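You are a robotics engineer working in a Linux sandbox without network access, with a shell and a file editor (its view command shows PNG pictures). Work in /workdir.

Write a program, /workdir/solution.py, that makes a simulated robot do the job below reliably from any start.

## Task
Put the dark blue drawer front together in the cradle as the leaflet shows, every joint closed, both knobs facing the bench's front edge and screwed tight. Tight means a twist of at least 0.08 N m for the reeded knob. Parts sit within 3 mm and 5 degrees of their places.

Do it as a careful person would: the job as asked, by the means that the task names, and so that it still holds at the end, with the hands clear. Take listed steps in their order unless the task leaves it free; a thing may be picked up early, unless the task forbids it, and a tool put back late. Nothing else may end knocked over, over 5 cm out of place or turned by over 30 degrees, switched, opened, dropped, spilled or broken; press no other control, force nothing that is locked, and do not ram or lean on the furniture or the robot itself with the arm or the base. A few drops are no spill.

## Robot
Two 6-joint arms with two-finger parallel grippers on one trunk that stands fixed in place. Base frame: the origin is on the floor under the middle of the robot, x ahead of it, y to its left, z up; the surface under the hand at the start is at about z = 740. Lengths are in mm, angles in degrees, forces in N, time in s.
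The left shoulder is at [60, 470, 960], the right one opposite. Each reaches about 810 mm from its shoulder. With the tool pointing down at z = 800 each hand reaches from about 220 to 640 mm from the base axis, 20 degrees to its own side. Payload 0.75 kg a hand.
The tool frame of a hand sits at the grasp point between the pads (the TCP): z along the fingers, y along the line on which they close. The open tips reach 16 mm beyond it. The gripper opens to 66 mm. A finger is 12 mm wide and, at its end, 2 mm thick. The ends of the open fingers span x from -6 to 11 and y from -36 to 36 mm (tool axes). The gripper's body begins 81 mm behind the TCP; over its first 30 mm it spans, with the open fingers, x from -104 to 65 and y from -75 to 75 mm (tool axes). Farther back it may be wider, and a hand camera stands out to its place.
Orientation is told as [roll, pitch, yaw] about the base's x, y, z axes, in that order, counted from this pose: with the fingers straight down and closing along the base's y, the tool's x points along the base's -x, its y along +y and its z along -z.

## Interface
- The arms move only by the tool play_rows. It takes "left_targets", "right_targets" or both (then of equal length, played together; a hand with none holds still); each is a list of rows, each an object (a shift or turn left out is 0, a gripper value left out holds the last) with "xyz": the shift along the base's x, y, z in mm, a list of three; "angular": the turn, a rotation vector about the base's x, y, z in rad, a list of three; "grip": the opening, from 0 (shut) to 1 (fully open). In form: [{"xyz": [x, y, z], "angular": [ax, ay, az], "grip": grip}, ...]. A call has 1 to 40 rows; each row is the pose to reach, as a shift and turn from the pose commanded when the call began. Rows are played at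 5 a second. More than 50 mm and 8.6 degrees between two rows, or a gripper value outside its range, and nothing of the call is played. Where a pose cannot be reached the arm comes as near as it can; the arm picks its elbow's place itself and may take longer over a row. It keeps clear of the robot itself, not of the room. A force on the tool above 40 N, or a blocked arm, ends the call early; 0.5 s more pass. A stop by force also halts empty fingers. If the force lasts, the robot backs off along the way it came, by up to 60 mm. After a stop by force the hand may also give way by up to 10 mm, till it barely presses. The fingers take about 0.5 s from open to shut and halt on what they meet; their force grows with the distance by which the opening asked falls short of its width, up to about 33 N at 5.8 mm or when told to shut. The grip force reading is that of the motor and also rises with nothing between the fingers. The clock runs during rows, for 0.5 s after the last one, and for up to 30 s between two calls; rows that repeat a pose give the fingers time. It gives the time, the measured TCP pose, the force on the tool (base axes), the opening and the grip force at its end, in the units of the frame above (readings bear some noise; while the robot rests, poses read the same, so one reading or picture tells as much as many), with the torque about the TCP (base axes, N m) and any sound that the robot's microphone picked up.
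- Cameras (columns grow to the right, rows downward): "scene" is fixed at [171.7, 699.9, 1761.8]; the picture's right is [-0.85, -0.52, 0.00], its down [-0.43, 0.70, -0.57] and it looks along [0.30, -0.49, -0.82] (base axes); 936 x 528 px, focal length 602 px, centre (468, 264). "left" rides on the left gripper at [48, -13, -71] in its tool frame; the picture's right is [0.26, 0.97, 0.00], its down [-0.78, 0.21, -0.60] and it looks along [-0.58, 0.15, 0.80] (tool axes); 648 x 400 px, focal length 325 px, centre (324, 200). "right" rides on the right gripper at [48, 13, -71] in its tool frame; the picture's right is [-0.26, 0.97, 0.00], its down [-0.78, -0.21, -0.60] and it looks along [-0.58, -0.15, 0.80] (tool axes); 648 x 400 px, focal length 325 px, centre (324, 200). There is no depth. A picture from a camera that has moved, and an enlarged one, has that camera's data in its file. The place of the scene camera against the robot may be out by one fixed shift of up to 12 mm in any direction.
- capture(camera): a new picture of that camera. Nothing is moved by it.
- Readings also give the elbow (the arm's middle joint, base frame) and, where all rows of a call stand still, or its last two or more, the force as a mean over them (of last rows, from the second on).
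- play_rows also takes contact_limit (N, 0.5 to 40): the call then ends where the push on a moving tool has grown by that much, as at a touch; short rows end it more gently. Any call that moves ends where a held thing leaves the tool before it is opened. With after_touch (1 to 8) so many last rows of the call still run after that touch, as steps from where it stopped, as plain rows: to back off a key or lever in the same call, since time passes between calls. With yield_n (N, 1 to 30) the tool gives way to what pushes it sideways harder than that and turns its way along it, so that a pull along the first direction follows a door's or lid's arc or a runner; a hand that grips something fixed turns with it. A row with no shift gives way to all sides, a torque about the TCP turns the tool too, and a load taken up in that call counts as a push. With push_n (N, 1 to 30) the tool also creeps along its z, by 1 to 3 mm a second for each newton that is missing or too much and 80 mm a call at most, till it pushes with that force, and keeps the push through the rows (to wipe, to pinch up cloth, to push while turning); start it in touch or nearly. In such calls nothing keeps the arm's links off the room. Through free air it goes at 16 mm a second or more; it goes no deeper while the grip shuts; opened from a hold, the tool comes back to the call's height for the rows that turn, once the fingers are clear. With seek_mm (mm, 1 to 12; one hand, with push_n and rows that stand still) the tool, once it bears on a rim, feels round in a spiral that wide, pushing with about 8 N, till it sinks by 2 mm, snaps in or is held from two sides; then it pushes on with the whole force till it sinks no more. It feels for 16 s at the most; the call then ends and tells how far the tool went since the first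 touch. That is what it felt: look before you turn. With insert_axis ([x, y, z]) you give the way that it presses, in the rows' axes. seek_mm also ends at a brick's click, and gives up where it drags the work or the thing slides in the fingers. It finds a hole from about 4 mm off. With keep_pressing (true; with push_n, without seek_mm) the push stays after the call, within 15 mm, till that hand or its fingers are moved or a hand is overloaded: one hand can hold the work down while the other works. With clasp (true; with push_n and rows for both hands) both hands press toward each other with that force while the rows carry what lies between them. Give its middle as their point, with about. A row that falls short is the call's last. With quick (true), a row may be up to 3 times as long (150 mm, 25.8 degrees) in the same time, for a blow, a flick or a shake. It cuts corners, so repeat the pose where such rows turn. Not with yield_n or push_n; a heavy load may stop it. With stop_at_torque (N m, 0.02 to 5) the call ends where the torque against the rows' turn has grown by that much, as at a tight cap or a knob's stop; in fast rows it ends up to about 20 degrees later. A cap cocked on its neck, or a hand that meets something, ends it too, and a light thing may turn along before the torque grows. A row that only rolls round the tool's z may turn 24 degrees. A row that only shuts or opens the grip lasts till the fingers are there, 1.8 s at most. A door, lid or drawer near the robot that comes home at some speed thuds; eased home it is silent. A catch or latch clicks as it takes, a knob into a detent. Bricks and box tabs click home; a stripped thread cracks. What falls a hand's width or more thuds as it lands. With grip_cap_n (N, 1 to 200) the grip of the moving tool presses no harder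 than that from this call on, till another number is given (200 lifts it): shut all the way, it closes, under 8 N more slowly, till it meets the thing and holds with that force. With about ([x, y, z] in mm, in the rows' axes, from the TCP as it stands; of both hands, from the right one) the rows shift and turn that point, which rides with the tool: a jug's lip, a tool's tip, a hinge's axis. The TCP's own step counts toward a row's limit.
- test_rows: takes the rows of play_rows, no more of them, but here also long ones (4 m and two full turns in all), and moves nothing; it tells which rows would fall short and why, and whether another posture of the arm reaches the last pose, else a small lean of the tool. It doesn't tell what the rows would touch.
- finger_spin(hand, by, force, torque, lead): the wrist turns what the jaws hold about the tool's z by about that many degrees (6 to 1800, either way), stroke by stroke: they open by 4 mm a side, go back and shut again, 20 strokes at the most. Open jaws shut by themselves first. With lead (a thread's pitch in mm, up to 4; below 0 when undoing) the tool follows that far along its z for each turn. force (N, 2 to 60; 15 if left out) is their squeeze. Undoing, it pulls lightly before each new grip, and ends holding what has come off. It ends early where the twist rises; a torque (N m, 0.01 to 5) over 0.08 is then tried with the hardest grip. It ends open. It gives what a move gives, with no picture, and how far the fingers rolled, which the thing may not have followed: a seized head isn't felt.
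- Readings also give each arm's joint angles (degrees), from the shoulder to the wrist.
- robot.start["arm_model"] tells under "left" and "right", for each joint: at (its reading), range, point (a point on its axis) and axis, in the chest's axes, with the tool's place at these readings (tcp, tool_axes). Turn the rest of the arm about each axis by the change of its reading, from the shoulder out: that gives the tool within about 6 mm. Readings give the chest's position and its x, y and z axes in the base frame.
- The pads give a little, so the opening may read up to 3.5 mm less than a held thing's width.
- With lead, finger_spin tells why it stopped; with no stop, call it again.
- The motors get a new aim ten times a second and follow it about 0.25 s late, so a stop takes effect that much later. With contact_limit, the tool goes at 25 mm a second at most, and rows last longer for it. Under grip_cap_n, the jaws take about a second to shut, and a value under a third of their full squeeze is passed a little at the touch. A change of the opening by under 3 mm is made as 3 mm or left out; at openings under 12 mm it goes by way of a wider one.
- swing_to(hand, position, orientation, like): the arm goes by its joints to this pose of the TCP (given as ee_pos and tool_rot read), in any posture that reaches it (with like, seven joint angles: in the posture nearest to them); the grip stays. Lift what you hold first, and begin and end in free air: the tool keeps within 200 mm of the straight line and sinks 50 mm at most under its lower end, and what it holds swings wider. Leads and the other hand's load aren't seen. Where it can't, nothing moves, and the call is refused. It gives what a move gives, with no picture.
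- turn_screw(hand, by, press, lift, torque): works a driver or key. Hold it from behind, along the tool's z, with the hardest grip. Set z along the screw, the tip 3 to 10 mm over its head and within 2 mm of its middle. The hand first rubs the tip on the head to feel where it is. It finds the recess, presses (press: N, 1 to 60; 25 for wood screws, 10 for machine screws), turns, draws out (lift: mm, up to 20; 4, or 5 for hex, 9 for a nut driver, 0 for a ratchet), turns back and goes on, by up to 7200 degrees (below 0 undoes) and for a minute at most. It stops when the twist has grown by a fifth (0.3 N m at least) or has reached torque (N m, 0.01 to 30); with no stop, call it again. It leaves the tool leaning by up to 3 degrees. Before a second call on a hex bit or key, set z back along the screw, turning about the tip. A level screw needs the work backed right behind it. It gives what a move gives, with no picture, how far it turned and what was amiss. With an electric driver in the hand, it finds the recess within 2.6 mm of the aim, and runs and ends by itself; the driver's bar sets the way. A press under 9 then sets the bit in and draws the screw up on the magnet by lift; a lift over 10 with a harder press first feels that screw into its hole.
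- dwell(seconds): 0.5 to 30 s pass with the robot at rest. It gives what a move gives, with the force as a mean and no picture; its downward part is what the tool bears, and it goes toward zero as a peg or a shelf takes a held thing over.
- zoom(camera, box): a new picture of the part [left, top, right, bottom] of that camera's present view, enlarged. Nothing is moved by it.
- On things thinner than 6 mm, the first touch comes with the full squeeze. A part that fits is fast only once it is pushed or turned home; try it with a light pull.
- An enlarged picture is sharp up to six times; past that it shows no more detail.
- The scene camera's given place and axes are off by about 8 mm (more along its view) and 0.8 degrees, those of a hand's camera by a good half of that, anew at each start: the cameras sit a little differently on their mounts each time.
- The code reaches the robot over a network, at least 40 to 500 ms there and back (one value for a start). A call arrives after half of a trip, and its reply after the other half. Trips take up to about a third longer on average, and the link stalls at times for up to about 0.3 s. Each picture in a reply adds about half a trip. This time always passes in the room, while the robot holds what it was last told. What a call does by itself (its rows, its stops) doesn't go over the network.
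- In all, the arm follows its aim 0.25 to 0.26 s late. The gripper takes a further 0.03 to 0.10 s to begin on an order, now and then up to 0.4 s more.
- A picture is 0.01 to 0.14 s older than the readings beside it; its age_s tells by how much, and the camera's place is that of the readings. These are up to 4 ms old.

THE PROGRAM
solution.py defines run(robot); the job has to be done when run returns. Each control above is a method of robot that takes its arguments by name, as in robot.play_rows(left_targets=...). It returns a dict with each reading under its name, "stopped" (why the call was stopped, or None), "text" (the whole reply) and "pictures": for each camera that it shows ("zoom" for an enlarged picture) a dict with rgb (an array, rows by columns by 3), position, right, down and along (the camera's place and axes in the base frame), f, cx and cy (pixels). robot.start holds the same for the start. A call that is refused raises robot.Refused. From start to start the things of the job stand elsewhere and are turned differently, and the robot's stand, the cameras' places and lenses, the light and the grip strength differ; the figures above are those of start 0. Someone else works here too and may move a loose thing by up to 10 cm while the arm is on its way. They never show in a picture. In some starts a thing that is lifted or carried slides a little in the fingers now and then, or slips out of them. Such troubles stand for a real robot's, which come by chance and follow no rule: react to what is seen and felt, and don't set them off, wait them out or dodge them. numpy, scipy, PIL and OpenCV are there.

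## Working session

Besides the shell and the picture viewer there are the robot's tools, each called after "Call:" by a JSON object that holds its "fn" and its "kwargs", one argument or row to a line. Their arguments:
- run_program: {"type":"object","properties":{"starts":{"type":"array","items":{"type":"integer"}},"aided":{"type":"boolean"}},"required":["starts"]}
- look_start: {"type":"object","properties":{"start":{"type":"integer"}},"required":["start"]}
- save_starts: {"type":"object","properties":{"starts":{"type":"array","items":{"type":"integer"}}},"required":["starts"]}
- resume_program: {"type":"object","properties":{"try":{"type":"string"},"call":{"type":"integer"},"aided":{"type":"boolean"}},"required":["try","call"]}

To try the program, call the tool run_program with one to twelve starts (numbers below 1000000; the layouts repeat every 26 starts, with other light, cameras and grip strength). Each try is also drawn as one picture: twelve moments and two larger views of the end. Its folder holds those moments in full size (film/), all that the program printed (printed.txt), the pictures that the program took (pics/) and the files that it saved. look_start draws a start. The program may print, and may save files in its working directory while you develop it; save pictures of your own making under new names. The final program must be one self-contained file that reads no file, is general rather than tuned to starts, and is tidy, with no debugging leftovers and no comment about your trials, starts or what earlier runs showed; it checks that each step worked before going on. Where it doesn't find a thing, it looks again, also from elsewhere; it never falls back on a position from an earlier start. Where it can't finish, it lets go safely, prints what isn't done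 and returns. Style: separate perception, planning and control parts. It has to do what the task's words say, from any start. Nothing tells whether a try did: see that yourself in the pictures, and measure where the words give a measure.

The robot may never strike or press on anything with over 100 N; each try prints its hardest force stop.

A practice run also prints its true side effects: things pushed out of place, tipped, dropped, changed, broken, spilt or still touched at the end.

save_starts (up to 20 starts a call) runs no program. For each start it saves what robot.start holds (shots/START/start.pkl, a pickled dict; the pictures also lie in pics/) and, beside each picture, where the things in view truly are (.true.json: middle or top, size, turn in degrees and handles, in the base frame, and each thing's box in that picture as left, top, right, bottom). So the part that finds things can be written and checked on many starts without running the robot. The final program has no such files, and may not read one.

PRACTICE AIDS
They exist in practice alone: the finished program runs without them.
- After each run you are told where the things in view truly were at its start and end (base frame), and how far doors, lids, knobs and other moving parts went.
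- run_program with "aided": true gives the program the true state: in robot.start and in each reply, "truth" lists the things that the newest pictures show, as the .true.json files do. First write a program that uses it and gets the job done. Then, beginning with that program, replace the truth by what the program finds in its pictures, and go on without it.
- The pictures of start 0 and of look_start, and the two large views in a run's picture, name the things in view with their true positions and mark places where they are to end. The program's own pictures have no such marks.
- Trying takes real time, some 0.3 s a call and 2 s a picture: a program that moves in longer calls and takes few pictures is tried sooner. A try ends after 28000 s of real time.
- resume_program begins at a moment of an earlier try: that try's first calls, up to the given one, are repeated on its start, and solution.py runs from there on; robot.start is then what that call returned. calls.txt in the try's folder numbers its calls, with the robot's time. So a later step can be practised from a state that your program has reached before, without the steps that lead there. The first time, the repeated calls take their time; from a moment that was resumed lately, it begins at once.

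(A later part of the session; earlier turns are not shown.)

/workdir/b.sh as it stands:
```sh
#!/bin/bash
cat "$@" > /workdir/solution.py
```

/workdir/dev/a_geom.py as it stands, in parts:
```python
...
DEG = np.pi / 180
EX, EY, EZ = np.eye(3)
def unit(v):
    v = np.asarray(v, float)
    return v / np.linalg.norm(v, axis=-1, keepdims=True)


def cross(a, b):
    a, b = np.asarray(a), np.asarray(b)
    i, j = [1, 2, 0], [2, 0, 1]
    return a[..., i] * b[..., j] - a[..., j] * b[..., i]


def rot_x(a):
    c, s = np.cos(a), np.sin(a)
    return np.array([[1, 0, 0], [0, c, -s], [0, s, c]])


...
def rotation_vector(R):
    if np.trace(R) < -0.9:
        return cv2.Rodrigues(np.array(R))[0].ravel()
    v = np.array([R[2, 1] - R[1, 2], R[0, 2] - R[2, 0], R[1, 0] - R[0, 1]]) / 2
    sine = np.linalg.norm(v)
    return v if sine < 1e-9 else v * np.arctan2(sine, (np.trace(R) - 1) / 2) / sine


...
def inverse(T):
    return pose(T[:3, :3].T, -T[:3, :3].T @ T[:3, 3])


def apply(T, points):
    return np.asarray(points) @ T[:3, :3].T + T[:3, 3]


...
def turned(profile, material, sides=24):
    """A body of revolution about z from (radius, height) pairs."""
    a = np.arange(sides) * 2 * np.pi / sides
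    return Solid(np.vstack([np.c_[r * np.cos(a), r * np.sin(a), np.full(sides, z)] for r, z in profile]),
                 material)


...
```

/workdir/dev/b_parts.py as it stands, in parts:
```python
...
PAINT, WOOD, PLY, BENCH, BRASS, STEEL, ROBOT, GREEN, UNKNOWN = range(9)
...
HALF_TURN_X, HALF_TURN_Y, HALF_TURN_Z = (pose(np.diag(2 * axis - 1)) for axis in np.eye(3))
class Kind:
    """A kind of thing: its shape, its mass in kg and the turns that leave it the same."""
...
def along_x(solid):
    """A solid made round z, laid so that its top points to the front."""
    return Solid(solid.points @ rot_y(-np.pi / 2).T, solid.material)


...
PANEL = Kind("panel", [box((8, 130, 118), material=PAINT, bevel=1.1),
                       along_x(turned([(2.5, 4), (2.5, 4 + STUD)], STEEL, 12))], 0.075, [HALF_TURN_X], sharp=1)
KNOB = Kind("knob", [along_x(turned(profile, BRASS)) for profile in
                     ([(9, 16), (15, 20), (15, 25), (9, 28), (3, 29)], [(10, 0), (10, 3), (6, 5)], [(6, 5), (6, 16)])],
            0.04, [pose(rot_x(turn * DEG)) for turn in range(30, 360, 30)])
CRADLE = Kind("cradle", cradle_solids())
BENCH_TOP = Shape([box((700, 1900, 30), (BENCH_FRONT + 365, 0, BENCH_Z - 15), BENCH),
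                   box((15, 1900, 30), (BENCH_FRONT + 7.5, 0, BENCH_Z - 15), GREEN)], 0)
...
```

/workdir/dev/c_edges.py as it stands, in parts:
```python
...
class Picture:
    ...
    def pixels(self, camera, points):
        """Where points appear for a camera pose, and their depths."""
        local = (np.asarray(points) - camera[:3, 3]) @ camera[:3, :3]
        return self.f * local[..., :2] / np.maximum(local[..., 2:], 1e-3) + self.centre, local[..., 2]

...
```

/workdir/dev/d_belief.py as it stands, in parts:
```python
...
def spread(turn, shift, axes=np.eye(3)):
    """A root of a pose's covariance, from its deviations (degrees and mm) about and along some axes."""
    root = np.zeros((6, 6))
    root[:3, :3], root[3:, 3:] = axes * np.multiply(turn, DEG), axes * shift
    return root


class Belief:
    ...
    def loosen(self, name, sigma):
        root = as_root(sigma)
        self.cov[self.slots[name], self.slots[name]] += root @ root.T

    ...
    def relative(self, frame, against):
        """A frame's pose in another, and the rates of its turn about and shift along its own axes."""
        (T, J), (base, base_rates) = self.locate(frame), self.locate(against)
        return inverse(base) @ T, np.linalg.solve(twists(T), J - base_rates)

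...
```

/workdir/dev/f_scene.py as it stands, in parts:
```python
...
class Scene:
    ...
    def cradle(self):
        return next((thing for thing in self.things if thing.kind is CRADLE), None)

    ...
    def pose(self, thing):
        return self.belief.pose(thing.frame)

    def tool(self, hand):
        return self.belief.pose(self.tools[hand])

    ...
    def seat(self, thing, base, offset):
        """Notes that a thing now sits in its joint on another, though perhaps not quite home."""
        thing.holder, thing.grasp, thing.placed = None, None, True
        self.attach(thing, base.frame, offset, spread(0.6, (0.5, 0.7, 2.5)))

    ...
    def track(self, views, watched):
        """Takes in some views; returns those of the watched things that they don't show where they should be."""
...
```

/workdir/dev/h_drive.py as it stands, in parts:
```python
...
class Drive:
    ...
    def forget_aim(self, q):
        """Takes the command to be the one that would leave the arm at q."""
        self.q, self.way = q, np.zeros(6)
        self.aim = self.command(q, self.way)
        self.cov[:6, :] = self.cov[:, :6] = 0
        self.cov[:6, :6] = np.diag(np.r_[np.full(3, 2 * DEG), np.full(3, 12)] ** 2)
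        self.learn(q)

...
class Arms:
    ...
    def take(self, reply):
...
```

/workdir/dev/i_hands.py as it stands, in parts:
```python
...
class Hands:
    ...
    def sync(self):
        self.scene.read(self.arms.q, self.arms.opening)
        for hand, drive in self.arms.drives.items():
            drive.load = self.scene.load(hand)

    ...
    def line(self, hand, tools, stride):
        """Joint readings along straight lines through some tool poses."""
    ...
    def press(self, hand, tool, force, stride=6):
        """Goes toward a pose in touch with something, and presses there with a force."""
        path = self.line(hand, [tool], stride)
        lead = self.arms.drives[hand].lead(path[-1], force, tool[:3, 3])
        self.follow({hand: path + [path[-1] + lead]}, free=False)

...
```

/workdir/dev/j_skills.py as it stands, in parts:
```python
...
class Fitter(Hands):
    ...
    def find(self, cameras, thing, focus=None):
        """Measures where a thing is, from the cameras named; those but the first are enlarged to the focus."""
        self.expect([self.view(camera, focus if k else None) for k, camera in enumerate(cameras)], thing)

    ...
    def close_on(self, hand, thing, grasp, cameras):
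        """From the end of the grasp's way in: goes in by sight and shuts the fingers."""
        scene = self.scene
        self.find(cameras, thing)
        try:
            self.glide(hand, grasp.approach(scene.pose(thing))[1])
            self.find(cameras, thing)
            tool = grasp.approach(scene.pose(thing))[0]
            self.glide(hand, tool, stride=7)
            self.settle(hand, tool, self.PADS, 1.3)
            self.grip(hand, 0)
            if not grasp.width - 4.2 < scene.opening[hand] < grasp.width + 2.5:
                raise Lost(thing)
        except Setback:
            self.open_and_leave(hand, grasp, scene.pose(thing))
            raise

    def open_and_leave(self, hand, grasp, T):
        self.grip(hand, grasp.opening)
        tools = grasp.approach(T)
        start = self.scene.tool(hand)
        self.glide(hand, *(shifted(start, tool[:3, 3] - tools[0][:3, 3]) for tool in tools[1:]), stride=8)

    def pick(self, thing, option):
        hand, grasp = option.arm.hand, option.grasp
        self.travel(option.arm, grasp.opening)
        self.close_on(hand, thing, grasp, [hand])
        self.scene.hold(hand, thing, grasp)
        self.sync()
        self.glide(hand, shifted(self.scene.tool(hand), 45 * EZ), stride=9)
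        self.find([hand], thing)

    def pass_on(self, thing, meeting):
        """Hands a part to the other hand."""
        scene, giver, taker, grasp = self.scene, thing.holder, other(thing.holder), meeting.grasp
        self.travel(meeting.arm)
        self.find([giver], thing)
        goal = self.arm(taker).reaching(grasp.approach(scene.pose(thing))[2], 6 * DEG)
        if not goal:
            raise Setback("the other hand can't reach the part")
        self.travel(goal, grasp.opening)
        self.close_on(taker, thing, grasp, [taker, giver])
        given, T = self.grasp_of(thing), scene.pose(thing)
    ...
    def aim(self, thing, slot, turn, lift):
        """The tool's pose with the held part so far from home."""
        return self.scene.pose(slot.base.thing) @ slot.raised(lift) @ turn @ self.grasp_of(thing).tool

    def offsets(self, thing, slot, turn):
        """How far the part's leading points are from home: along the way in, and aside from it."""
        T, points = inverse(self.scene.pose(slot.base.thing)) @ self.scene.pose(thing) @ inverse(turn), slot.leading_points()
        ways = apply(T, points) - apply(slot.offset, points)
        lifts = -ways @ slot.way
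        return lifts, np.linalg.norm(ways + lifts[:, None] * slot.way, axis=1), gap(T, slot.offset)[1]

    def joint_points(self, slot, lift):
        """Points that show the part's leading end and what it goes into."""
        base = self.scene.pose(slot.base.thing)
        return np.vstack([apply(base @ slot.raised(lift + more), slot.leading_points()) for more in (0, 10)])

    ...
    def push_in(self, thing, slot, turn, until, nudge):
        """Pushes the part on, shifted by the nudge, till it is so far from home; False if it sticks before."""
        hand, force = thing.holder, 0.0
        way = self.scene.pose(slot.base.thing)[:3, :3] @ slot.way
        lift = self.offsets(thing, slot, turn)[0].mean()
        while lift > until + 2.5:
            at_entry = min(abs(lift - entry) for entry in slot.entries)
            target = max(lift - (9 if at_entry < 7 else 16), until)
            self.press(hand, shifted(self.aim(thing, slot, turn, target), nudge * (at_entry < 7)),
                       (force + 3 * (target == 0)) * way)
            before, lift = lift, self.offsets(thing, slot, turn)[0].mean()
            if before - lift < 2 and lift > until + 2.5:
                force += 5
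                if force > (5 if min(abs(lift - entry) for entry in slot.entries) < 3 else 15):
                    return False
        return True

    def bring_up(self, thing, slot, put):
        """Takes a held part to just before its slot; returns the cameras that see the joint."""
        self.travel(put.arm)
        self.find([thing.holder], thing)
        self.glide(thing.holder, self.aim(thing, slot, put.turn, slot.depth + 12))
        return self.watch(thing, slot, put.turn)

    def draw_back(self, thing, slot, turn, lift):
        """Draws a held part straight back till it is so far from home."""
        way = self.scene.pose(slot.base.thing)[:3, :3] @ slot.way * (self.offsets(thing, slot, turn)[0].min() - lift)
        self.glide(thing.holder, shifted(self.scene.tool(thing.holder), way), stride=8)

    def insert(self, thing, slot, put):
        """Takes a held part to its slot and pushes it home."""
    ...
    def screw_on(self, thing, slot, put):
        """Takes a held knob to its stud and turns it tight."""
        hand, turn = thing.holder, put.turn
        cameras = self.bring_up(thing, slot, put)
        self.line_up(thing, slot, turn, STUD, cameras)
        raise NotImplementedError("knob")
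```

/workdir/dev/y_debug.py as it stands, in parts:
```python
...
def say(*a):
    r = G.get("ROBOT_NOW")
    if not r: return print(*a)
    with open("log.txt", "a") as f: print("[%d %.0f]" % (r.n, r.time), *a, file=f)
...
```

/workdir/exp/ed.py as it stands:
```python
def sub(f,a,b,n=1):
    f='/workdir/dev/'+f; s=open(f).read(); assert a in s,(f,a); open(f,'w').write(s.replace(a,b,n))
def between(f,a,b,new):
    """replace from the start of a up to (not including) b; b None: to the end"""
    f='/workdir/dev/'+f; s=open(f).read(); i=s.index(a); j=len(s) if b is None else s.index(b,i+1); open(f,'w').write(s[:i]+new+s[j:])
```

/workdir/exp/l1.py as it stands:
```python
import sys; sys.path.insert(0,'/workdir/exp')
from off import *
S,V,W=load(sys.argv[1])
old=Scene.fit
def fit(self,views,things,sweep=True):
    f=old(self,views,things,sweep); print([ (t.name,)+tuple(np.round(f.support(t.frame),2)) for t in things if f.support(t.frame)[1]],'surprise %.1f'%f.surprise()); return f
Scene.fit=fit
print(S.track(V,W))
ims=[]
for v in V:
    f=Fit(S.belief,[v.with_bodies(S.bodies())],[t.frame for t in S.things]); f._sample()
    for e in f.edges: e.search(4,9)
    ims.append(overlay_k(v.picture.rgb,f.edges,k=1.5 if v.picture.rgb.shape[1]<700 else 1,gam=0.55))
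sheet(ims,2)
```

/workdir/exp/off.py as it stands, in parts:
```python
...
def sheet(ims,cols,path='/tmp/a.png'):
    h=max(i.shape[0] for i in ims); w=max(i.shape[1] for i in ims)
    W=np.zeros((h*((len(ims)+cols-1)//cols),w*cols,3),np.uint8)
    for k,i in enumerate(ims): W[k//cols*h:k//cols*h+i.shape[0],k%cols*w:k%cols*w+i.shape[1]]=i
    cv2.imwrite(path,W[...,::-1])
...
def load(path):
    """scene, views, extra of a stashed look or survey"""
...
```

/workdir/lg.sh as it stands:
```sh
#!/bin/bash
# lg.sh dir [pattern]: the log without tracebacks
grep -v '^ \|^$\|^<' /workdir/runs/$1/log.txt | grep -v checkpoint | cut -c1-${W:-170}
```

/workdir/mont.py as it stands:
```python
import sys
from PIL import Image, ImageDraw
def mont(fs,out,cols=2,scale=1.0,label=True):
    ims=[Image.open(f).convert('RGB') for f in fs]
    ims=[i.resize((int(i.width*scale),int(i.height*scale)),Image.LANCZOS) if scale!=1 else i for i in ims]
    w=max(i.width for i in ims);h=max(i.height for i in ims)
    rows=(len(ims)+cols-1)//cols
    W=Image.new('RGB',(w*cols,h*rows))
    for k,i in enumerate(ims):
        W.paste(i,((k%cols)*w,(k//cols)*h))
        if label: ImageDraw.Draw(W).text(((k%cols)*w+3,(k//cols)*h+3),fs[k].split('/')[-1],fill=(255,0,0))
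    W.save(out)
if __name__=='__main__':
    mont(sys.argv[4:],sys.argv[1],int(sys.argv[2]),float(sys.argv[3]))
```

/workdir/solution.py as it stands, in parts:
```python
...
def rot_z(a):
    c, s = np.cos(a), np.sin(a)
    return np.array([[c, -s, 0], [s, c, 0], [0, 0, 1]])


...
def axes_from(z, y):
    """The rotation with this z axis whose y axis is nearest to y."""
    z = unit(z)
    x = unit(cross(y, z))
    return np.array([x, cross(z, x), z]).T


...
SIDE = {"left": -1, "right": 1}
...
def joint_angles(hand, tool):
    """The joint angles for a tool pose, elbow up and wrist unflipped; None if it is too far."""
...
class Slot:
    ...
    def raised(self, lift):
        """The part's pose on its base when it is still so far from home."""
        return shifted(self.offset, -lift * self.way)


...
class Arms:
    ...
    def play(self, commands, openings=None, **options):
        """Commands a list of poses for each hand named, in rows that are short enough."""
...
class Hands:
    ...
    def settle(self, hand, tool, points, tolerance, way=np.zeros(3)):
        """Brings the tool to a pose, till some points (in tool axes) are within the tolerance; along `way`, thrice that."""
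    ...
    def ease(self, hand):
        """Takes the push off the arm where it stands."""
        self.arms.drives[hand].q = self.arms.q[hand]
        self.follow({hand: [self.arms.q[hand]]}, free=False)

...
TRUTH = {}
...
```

```bash
cd /workdir; ./lg.sh 012_start7 | tail -12; ./lg.sh 012_start5 | tail -16; ls runs/012_start7/state* | tail -2; python3 mont.py /tmp/a.png 1 1 $(ls runs/012_start7/look*.jpg | tail -1) runs/012_start5/look0334.jpg runs/012_start3/look0356.jpg
```

```text
[296 533]     look knob 16 d0.8/3.0 0/0 25/27   ERR [-3.6 -1.8  0.5]
[298 536]     look knob 16 d2.9/2.6 0/0 28/32   ERR [-5.  -2.8  1.3]
[303 542]     look knob 16 d1.7/2.1 0/0 27/32 27/31   ERR [-4.9 -3.2  1.3]
[303 542]   held w30 at[-30.  -2.   3.] z[1. 0. 0.] x[ 0.   0.5 -0.9] width 28.8
[303 542] INSERT left knob left cost 1.2 q [  60.   42.  106. -115.   78.  151.]
[307 560]     look knob 16 d0.6/0.7 0/0 18/27 19/28   ERR [-1.5 -1.2 -0.3]
[312 575]     look knob 16 d0.9/0.4 51/55 35/48 38/49   ERR [-0.7 -0.7  0.6]
[312 575]     lift 21.8..21.9 aside 2.4 [-21.9  -1.8   1.6] rot [ 0.1 -0.4  0.1] F [-2.  4.  2.]
[315 577]     look knob 16 d0.6/0.5 51/54 38/54 42/58   ERR [ 0.1 -0.2  0.7]
[315 577]     lift 14.9..15.1 aside 0.9 [-15.   -0.5  -0.6] rot [ 0.4  0.1 -0.3] F [-5.  5.  4.]
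[315 577] Traceback (most recent call last):
NotImplementedError: knob
[321 500]     look knob 43 d0.3/1.7 0/0 27/28   ERR [-3.8  3.1  0.6]
[323 502]     look knob 43 d0.8/1.3 0/0 28/29   ERR [-4.5  3.   0.9]
[327 506]     look knob 43 d1.4/2.7 0/0 27/32 27/32   ERR [-3.8  0.9  1.4]
[327 506]   held w30 at[-29.  -5.   3.] z[ 1.  0. -0.] x[-0.   0.9 -0.5] width 28.6
[327 506] INSERT left knob left cost 2.3 q [  62.   33.  123. -116.   77.  158.]
[330 518]     look knob 43 d0.5/0.8 0/0 19/28 22/28   ERR [-2.6 -0.3 -1. ]
[334 523]     look knob 43 d0.0/0.0 41/49 26/59 36/58 LOST  ERR [-2.5 -0.6 -1.8]
[334 523] SETBACK the knob isn't where it should be ['advance', 'deliver', 'screw_on', 'line_up', 'find', 'expect']
[335 525] INSERT left knob left cost 2.1 q [  62.   32.  124. -116.   76.  158.]
[337 527]     look knob 43 d0.5/0.2 0/0 17/28 21/31   ERR [-1.9 -0.  -0.5]
[341 531]     look knob 43 d1.9/3.2 30/38 29/50 37/50   ERR [-0.4  0.3  0.3]
[341 531]     lift 20.6..22.1 aside 1.2 [-21.3  -1.1   0.2] rot [-0.6  2.8 -1.4] F [-3.  6.  6.]
[344 533]     look knob 43 d0.2/0.6 27/37 34/53 36/53   ERR [-0.3 -0.5  0.4]
[344 533]     lift 16.1..16.3 aside 0.7 [-16.2  -0.7  -0. ] rot [-0.5 -0.  -0.4] F [-3.  6.  6.]
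[344 533] Traceback (most recent call last):
NotImplementedError: knob
runs/012_start7/state0294_t525.40.pkl
runs/012_start7/state0316_t579.80.pkl
```

View /tmp/a.png

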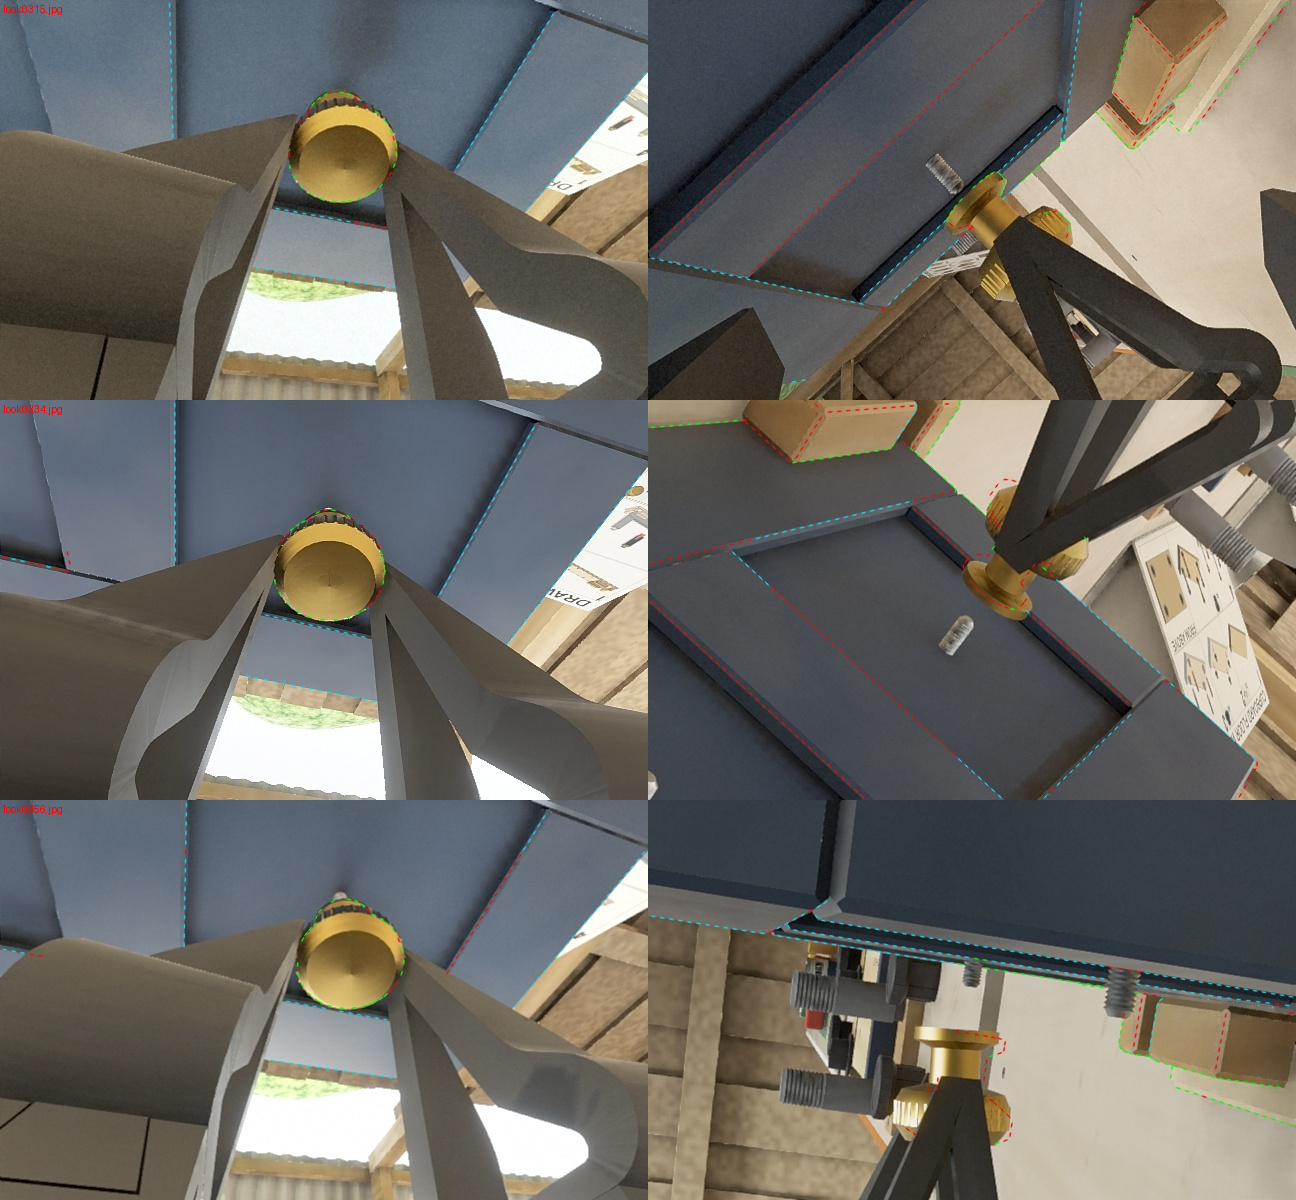

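```bash
cd /workdir; cat > exp/k1.py <<'E'
import sys; sys.path.insert(0,'/workdir/exp')
from off import *
ims=[]
for f,dy in (('runs/012_start3/look0356.pkl',0),('runs/012_start3/look0703.pkl',0),('runs/012_start5/look0344.pkl',0),('runs/012_start7/look0315.pkl',0)):
    S,V,W=load(f); k=W[0]
    S.belief.loosen(k.name,spread(1,2)); 
    S.track(V,W)
    v=V[1]; cam=S.belief.pose(v.camera); T=S.pose(k)
    eye=apply(inverse(T),cam[:3,3]); side=unit(cross(EX,eye)); print(f,eye)
    r=np.arange(-20,20,0.08); h=np.arange(33,-6,-0.08)
    P=-h[:,None,None]*EX+r[None,:,None]*side
    px,_=v.picture.pixels(cam,apply(T,P)); im=cv2.remap(v.picture.rgb,px.astype(np.float32),None,cv2.INTER_CUBIC)
    im=np.ascontiguousarray(im)
    for a in range(-20,21,5): cv2.line(im,(int((a+20)/0.08),0),(int((a+20)/0.08),8),(255,0,0),1)
    for a in range(-5,33,5): cv2.line(im,(0,int((33-a)/0.08)),(500,int((33-a)/0.08)),(255,0,0),1)
    ims.append(im)
sheet(ims,4)
E
python3 exp/k1.py
```

```text
runs/012_start3/look0356.pkl [ 23.18 240.44 301.63]
runs/012_start3/look0703.pkl [ -50.53 -230.51  277.31]
runs/012_start5/look0344.pkl [-104.27 -180.34 -293.63]
runs/012_start7/look0315.pkl [ -40.07 -208.28 -100.61]
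```

View /tmp/a.png

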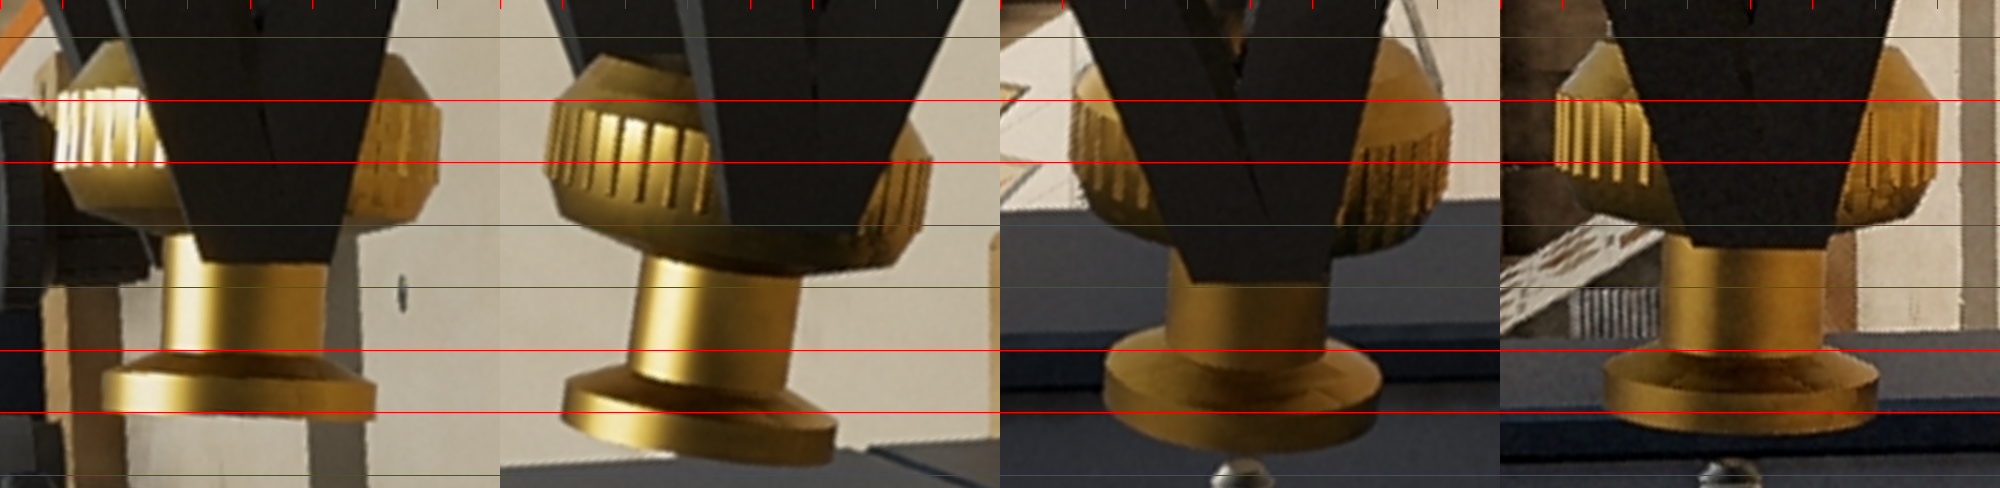

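```bash
cd /workdir; python3 - <<'E'
import sys; sys.path.insert(0,'/workdir/exp')
from ed import *
between('b_parts.py','KNOB = Kind','CRADLE = Kind','''KNOB = Kind("knob", [along_x(turned(profile, BRASS)) for profile in
                     ([(6.5, 14.5), (13.5, 16), (15.2, 19), (15.2, 25), (12, 28.8)],
                      [(11, 0), (11, 3), (6.5, 5)], [(6.5, 5), (6.5, 14.5)])],
            0.04, [pose(rot_x(turn * DEG)) for turn in range(30, 360, 30)])
''')
sub('j_skills.py','''        raise NotImplementedError("knob")
''','''        way = self.scene.pose(slot.base.thing)[:3, :3] @ slot.way
        for target, force in ((10, 0), (6, 0), (2, 3)):
            self.press(hand, self.aim(thing, slot, turn, target), force * way)
            lift = self.offsets(thing, slot, turn)[0].mean()
            if lift > target + 3:
                break
        self.find(cameras, thing, self.joint_points(slot, 8))
        self.offsets(thing, slot, turn)
        T = self.scene.belief.relative(thing.frame, slot.base.thing.frame)[0]
        for k in range(7):
            before = self.scene.tool(hand)
            r = self.arms.take(self.robot.finger_spin(hand=hand, by=180 if k == 0 else 720, lead=0.8, torque=0.12, force=20))
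            self.arms.drives[hand].forget_aim(self.arms.q[hand])
            if k == 0:
                self.scene.seat(thing, slot.base.thing, T)
            self.sync()
            d = inverse(before) @ self.scene.tool(hand)
            say("SCREW", r["text"].replace("\\n", " | "), d[:3, 3], rotation_vector(d[:3, :3]) / DEG)
            self.scene.belief.loosen(thing.name, spread(1, (3, 0.5, 0.5)))
            self.find(cameras, thing, self.joint_points(slot, 4))
            if self.offsets(thing, slot, turn)[0].mean() < 0.5:
                break
        raise NotImplementedError("knob")
''')
E
./b.sh dev/[a-z]_*.py; for f in runs/012_start3/look0356.pkl runs/012_start3/look0703.pkl runs/012_start5/look0334.pkl runs/012_start7/look0315.pkl; do python3 exp/l1.py $f | sed 's/np.float64//g' | tail -3; done
```

```text
[('knob 45', (0.58), (59.0))] surprise 3.3
[('knob 45', (0.82), (57.0))] surprise 3.6
[]
[('knob 45', (0.35), (74.0))] surprise 1.7
[('knob 45', (0.81), (77.0))] surprise 2.3
[]
[('knob 43', (0.79), (67.0))] surprise 5.1
[('knob 43', (0.84), (67.0))] surprise 1.5
[]
[('knob 16', (0.78), (55.0))] surprise 4.7
[('knob 16', (0.75), (55.0))] surprise 1.8
[]
```

Call:
{"fn": "resume_program", "kwargs": {
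  "try": "runs/012_start7",
  "call": 316,
  "aided": true
}}

```text
start 7: the program ran to its end; ended at 668 s after 39 calls; force stops 0; side effects: none; picture: runs/013_start7/film.png
truly, at the start (base frame, mm): frame rail middle [435.0, 2.0, 762.0], turned -91.0 degrees; frame rail middle [366.0, 43.0, 750.0], turned -91.0 degrees; frame stile middle [388.0, 325.0, 750.0], turned -6.0 degrees; frame muntin middle [461.0, 335.0, 750.0], turned -4.0 degrees; frame stile middle [552.0, 333.0, 750.0], turned 13.0 degrees; infill panel middle [415.0, -263.0, 764.0], turned -90.0 degrees; infill panel middle [577.0, -331.0, 759.0], turned -177.0 degrees; reeded knob middle [393.0, 538.0, 754.0], turned 125.0 degrees; reeded knob middle [420.0, -408.0, 754.0], turned 89.0 degrees
truly, at the end (base frame, mm): frame rail middle [522.0, 41.0, 774.0], turned -90.0 degrees; frame rail middle [518.0, 41.0, 920.0], turned -90.0 degrees; frame stile middle [520.0, -117.0, 847.0], turned 90.0 degrees; frame muntin middle [520.0, 41.0, 847.0], turned -90.0 degrees; frame stile middle [520.0, 198.0, 847.0], turned -90.0 degrees; infill panel middle [514.0, -37.0, 846.0], turned -90.0 degrees; infill panel middle [514.0, 120.0, 846.0], turned -90.0 degrees; reeded knob middle [497.0, 120.0, 845.0], turned -91.0 degrees; reeded knob middle [420.0, -408.0, 754.0], turned 89.0 degrees; leaflet middle [786.0, 353.0, 873.0], turned -78.0 degrees
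resumed /workdir/runs/012_start7/state0316_t579.80.pkl
NotImplementedError: knob
```

```bash
cd /workdir; W=900 ./lg.sh 013_start7 | grep -v '^\[[0-9 ]*\]   !' | sed -E 's/right_[a-z_ ]*: [^|]*\|//g; s/chest[^|]*\|?//g; s/left_(joint|elbow|gripper)[^|]*\|//g' | cut -c1-620; cat runs/013_start7/calls.txt | tail -42 | tr '\n' ';' | cut -c1-900
```

```text
[316 580] INSERT left knob left cost 1.2 q [  61.   42.  106. -114.   78.  151.]
[318 582]     look knob 16 d3.4/0.9 0/0 16/29 20/27   ERR [2.6 0.9 2.6]
[322 587]     look knob 16 d3.4/2.8 45/55 33/77 71/81   ERR [-0.1  0.4  0.6]
[322 587]     lift 27.6..29.0 aside 0.7 [-28.3  -0.4   0.5] rot [-0.2 -2.4  1.1] F [-2.  5.  5.]
[325 590]     look knob 16 d0.3/2.1 40/55 68/80 64/80   ERR [-0.6  0.4  0.8]
[325 590]     lift 16.7..16.8 aside 0.9 [-16.7   0.3   0.2] rot [-2.3 -0.2  0.1] F [  4.  -8. -10.]
[328 592]     look knob 16 d0.3/0.2 39/54 67/82 67/80   ERR [-0.   0.7  0.6]
[328 592]     lift 15.1..15.2 aside 1.0 [-15.1  -0.5   0.9] rot [-0.  -0.3  0. ] F [-1.  2. -7.]
[329 594]     lift 9.6..9.8 aside 0.5 [-9.7  0.2 -0.4] rot [ 0.3  0.1 -0.3] F [-6.  6.  5.]
[330 596]     lift 5.4..5.5 aside 0.9 [-5.5 -0.8  0. ] rot [ 0.2  0.1 -0.2] F [-6.  7.  5.]
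[331 597]     lift -2.5..-2.4 aside 3.9 [2.5 2.1 3.2] rot [-0.1 -0.2  0.1] F [-4. -2. -6.]
[333 597]     look knob 16 d0.9/2.8 43/54 41/61 46/62   ERR [10.5 -0.5  0.8]
[333 597]     lift -2.9..-2.0 aside 2.7 [2.4 1.2 2.2] rot [ 0.7  2.5 -0. ] F [-4. -2. -6.]
[334 643] SCREW time: 642.6 | left_ee_pos: [458.9, 130.8, 848.7] | left_tool_rot: [-90.8, 34.5, 94.9] | left_ft_force: [2.9, -3.2, -0.5] | left_wrist_torque: [-0.03, 0.23, -0.19] | left_grip_width: 65.9 |              stopped: the force on the tool changed by as much as was asked; the commanded pose is now the measured one | fingers rolled: 127.0 | strokes: 2 [ -4.6
[336 643]     look knob 16 d8.0/3.2 120/141 64/85 62/83   ERR [-4.   0.4  0.5]
[336 643]     lift 4.9..5.5 aside 1.5 [-5.2  1.2 -0.2] rot [ 1.1 -0.5  1. ] F 
[337 648] SCREW time: 648.2 | left_ee_pos: [458.0, 131.3, 848.5] | left_tool_rot: [-90.9, 34.6, 94.8] | left_ft_force: [-0.1, -2.0, -0.2] | left_mean force: [0.78, -1.76, -0.43] | left_wrist_torque: [-0.05, 0.25, -0.01] | left_grip_width: 0.0 |               fingers rolled: 0.0 | strokes: 0 | stopped: the jaws are shut, and h
[339 648]     look knob 16 d0.1/0.5 57/74 60/70   ERR [-4.   0.2  0.5]
[339 648]     lift 4.9..5.6 aside 1.6 [-5.2  1.2 -0.2] rot [ 1.5 -0.7  1.1] F 
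[340 652] SCREW time: 651.8 | left_ee_pos: [457.9, 131.5, 848.4] | left_tool_rot: [-90.9, 34.6, 94.8] | left_ft_force: [0.1, -2.0, 0.6] | left_mean force: [0.86, -1.49, -0.07] | left_wrist_torque: [0.0, 0.19, -0.01] | left_grip_width: 0.0 |               fingers rolled: 0.0 | strokes: 0 | stopped: the jaws are shut, and hold 
[342 652]     look knob 16 d0.4/0.6 57/75 60/70   ERR [-3.5  0.1  0.5]
[342 652]     lift 4.4..5.2 aside 1.7 [-4.8  1.2 -0.2] rot [ 2.1 -0.8  1.1] F 
[343 655] SCREW time: 655.3 | left_ee_pos: [457.8, 131.7, 848.4] | left_tool_rot: [-91.0, 34.5, 94.8] | left_ft_force: [-0.5, -1.0, -0.4] | left_mean force: [0.62, -0.97, -0.02] | left_wrist_torque: [-0.01, 0.19, 0.01] | left_grip_width: 0.0 |               fingers rolled: 0.0 | strokes: 0 | stopped: the jaws are shut, and hol
[345 655]     look knob 16 d0.3/0.4 61/74 63/70   ERR [-3.6  0.3  0.4]
[345 655]     lift 4.5..5.2 aside 2.0 [-4.8  1.4 -0.3] rot [ 2.5 -0.8  1.2] F 
[346 659] SCREW time: 658.7 | left_ee_pos: [457.8, 131.8, 848.4] | left_tool_rot: [-91.0, 34.5, 94.7] | left_ft_force: [0.9, -1.4, -0.4] | left_mean force: [0.47, -0.82, 0.18] | left_wrist_torque: [-0.01, 0.13, 0.02] | left_grip_width: 0.0 |               fingers rolled: 0.0 | strokes: 0 | stopped: the jaws are shut, and hold n
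[348 659]     look knob 16 d0.1/0.1 60/75 65/71   ERR [-3.5  0.3  0.3]
[348 659]     lift 4.4..5.2 aside 2.1 [-4.8  1.4 -0.3] rot [ 2.6 -0.8  1.2] F 
[349 662] SCREW time: 662.2 | left_ee_pos: [457.8, 131.8, 848.4] | left_tool_rot: [-91.0, 34.5, 94.7] | left_ft_force: [0.5, -0.8, 0.1] | left_mean force: [0.07, -0.52, 0.37] | left_wrist_torque: [-0.04, 0.13, 0.04] | left_grip_width: 0.0 |               fingers rolled: 0.0 | strokes: 0 | stopped: the jaws are shut, and hold
[351 662]     look knob 16 d0.0/0.2 59/75 66/72   ERR [-3.5  0.3  0.3]
[351 662]     lift 4.4..5.2 aside 2.1 [-4.8  1.4 -0.3] rot [ 2.7 -0.8  1.1] F 
[352 666] SCREW time: 665.7 | left_ee_pos: [457.6, 131.8, 848.3] | left_tool_rot: [-91.0, 34.5, 94.7] | left_ft_force: [0.3, -0.1, 0.5] | left_mean force: [0.17, -0.29, 0.29] | left_wrist_torque: [0.01, 0.13, -0.02] | left_grip_width: 0.0 |               fingers rolled: 0.0 | strokes: 0 | stopped: the jaws are shut, and hold not
[354 666]     look knob 16 d0.1/0.3 62/75 67/72   ERR [-3.4  0.3  0.3]
[354 666]     lift 4.3..5.1 aside 2.2 [-4.7  1.4 -0.3] rot [ 3.1 -0.8  1.2] F 
[354 666] Traceback (most recent call last):
NotImplementedError: knob
314 577.5 s capture;315 578.0 s zoom;316 579.8 s dwell;317 582.0 s play_rows;318 582.4 s capture;319 584.6 s play_rows;320 587.3 s play_rows;321 587.6 s capture;322 588.2 s zoom;323 589.8 s play_rows;324 590.1 s capture;325 590.6 s zoom;326 591.9 s play_rows;327 592.2 s capture;328 592.7 s zoom;329 594.2 s play_rows;330 595.5 s play_rows;331 597.0 s play_rows;332 597.4 s capture;333 597.9 s zoom;334 642.6 s finger_spin;335 642.9 s capture;336 643.4 s zoom;337 648.2 s finger_spin;338 648.6 s capture;339 649.1 s zoom;340 651.8 s finger_spin;341 652.2 s capture;342 652.7 s zoom;343 655.3 s finger_spin;344 655.6 s capture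;345 656.1 s zoom;346 658.7 s finger_spin;347 659.0 s capture;348 659.6 s zoom;349 662.2 s finger_spin;350 662.5 s capture;351 663.1 s zoom;352 665.7 s finger_spin;353 666.1 s capture;354 666.6 s zoom;355 668.2 s dwell;
```

View /workdir/runs/013_start7/film.png

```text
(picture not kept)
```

```bash
cd /workdir; grep -a 'SCREW\|! finger' runs/013_start7/log.txt | head -4 | sed -E 's/right_[a-z_ ]*: [^|]*\|//g; s/chest[^|]*\|?//g' | cut -c1-1500;  python3 mont.py /tmp/a.png 1 1 runs/013_start7/look0328.jpg runs/013_start7/look0333.jpg runs/013_start7/look0336.jpg; ls runs/013_start7/film
```

```text
[334 643]   ! finger_spin the force on the tool changed by as much as was asked; the commanded pose is now the measured one | stopped: the force on the tool changed by as much as was asked; the commanded pose is now the measured one fingers rolled: 127.0 strokes: 2
[334 643] SCREW time: 642.6 | left_ee_pos: [458.9, 130.8, 848.7] | left_tool_rot: [-90.8, 34.5, 94.9] | left_ft_force: [2.9, -3.2, -0.5] | left_wrist_torque: [-0.03, 0.23, -0.19] | left_grip_width: 65.9 | left_gripper_force: 0.0 | left_joint angles: [60.8, 49.4, 0.0, 102.1, -111.6, 79.5, -81.9] | left_elbow: [189.9, 237.0, 1110.2] |           stopped: the force on the tool changed by as much as was asked; the commanded pose is now the measured one | fingers rolled: 127.0 | strokes: 2 [ -4.6  -0.4 -27.3] [   1.4   -3.1 -126.6]
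[337 648]   ! finger_spin the jaws are shut, and hold nothing | fingers rolled: 0.0 strokes: 0 stopped: the jaws are shut, and hold nothing
[337 648] SCREW time: 648.2 | left_ee_pos: [458.0, 131.3, 848.5] | left_tool_rot: [-90.9, 34.6, 94.8] | left_ft_force: [-0.1, -2.0, -0.2] | left_mean force: [0.78, -1.76, -0.43] | left_wrist_torque: [-0.05, 0.25, -0.01] | left_grip_width: 0.0 | left_gripper_force: 0.0 | left_joint angles: [60.9, 49.4, 0.0, 102.3, -111.7, 79.6, -81.6] | left_elbow: [189.9, 237.0, 1110.2] |            fingers rolled: 0.0 | strokes: 0 | stopped: the jaws are shut, and hold nothing [-0.5 -0.2 -0.9] [ 0.   0.1 -0.1]
00_0s.png
01_28s.png
02_52s.png
03_87s.png
04_112s.png
05_143s.png
06_188s.png
07_239s.png
08_304s.png
09_407s.png
10_509s.png
11_668s.png
```

View /tmp/a.png

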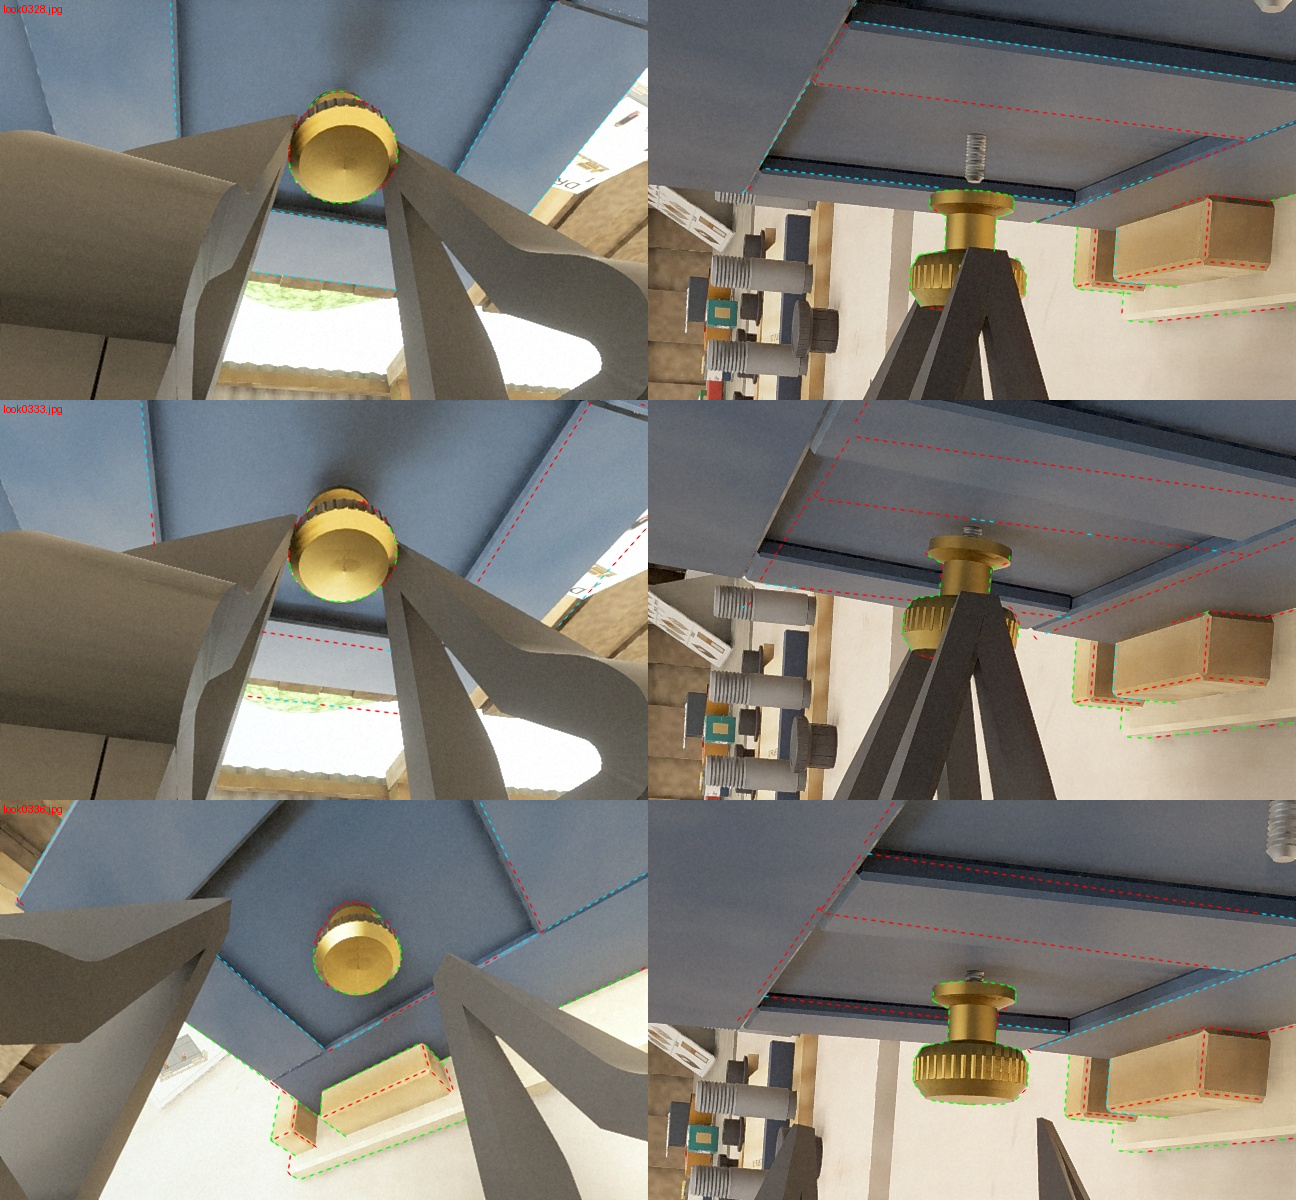

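```bash
cd /workdir; python3 - <<'E'
import sys; sys.path.insert(0,'/workdir/exp')
from ed import *
sub('b_parts.py',', 0.075, [HALF_TURN_X], sharp=1)',', 0.075, [HALF_TURN_X])')
sub('f_scene.py','''    # Views
''','''    def sway(self):
        """Notes that the front may have leant over a little in its cradle."""
        for thing in self.things:
            if thing.placed and thing.frame.parent is self.cradle.frame:
                self.belief.loosen(thing.name, 1.5 * DEG * np.c_[[0, 1, 0, 8, 0, 0]])

    # Views
''')
between('j_skills.py','''        way = self.scene.pose(slot.base.thing)[:3, :3] @ slot.way
        for target, force''',None,'''        scene = self.scene
        for target in (10, 5):
            self.press(hand, self.aim(thing, slot, turn, target), np.zeros(3))
        scene.sway(); self.find(cameras, thing, self.joint_points(slot, 8))
        lift = self.offsets(thing, slot, turn)[0].mean()
        self.ease(hand)
        scene.seat(thing, slot.base.thing, slot.raised(lift) @ turn); self.sync()
        self.grip(hand, 40)
        def look():
            scene.sway(); scene.belief.loosen(thing.name, spread(1, (1, 0.3, 0.3)))
            self.find(cameras, thing, self.joint_points(slot, 4)); self.offsets(thing, slot, turn)
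            say("TRUE", [x for x in TRUTH.get("now", []) if "knob" in x["name"] and x["centre"][2] > 800][:1], [x["centre"] for x in TRUTH.get("now", []) if "panel" in x["name"]][:2], "lean", rotation_vector(scene.pose(slot.base.thing)[:3, :3]) / DEG)
        look()
        def centre():
            T = scene.pose(thing)
            tool = pose(axes_from(T[:3, 0], scene.tool(hand)[:3, 1]), apply(T, -28.5 * EX))
            self.settle(hand, tool, self.PADS, 0.7)
        centre()
        s = SIDE[hand]
        def roll(to, opening=None, fast=True, **options):
            drive = self.arms.drives[hand]
            by = s * to - s * joint_angles(hand, drive.aim)[5]
            n = int(abs(by) / ((22 if fast else 8) * DEG)) + 1
            axis = drive.aim[:3, 2]
            rows = [{"angular": (axis * by * k / n).tolist()} for k in range(1, n + 1)]
            r = self.arms.take(self.robot.play_rows(**{hand + "_targets": rows}, **options))
            drive.aim = drive.aim @ pose(rot_z(by)); drive.q = self.arms.q[hand]; self.sync()
            lag = s * (to - self.arms.q[hand][5]) / DEG
            tz = np.array(r[hand + "_wrist_torque"]) @ scene.tool(hand)[:3, 2]
            return "lag %.2f tz %.2f w %.1f gf %.1f" % (lag, tz, r[hand + "_grip_width"], r[hand + "_gripper_force"]), lag
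        def grip(o, cap):
            self.arms.play({hand: [self.arms.drives[hand].aim]}, {hand: o}, grip_cap_n=cap); self.sync()
        start, end = (160 * DEG, 25 * DEG)[::-s]
        try:
            say("SCREW back", roll(start)[0])
        except self.robot.Refused as e:
            say("SCREW refused", e); roll = functools.partial(roll, fast=False); roll(start)
        say("SCREW free", roll(end)[0]); roll(start)
        tight = 0
        for k in range(22):
            grip(0, 8); text, lag = roll(end)
            grip(38, 200); text2, _ = roll(start)
            say("SCREW", k, text, "|", text2, self.arms.reply[hand + "_ee_pos"])
            if k % 3 == 2:
                look(); centre()
            tight = tight + 1 if lag > 0.7 else 0
            if tight == 2:
                break
        look(); centre()
        grip(0, 200)
        for k in range(1, 25):
            say("SCREW hard", k, roll(start + s * 1.5 * k * DEG)[0])
        grip(38, 200); look()
        raise NotImplementedError("knob")
''')
E
./b.sh dev/[a-z]_*.py; python3 -c "import runpy; runpy.run_path('solution.py')"
```

```text
(no output)
```

Call:
{"fn": "resume_program", "kwargs": {
  "try": "runs/012_start7",
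  "call": 316,
  "aided": true
}}

```text
start 7: the program ran to its end; ended at 716 s after 101 calls; force stops 0; side effects: none; picture: runs/014_start7/film.png
truly, at the start (base frame, mm): frame rail middle [435.0, 2.0, 762.0], turned -91.0 degrees; frame rail middle [366.0, 43.0, 750.0], turned -91.0 degrees; frame stile middle [388.0, 325.0, 750.0], turned -6.0 degrees; frame muntin middle [461.0, 335.0, 750.0], turned -4.0 degrees; frame stile middle [552.0, 333.0, 750.0], turned 13.0 degrees; infill panel middle [415.0, -263.0, 764.0], turned -90.0 degrees; infill panel middle [577.0, -331.0, 759.0], turned -177.0 degrees; reeded knob middle [393.0, 538.0, 754.0], turned 125.0 degrees; reeded knob middle [420.0, -408.0, 754.0], turned 89.0 degrees
truly, at the end (base frame, mm): frame rail middle [522.0, 41.0, 774.0], turned -90.0 degrees; frame rail middle [521.0, 41.0, 920.0], turned -90.0 degrees; frame stile middle [522.0, -117.0, 847.0], turned 90.0 degrees; frame muntin middle [522.0, 41.0, 847.0], turned -90.0 degrees; frame stile middle [521.0, 199.0, 847.0], turned -90.0 degrees; infill panel middle [516.0, -38.0, 846.0], turned -90.0 degrees; infill panel middle [515.0, 120.0, 846.0], turned -90.0 degrees; reeded knob middle [500.0, 120.0, 846.0], turned -90.0 degrees; reeded knob middle [420.0, -408.0, 754.0], turned 89.0 degrees; leaflet middle [786.0, 353.0, 873.0], turned -78.0 degrees
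resumed /workdir/runs/013_start7/state0316_t579.80.pkl
NotImplementedError: knob
```

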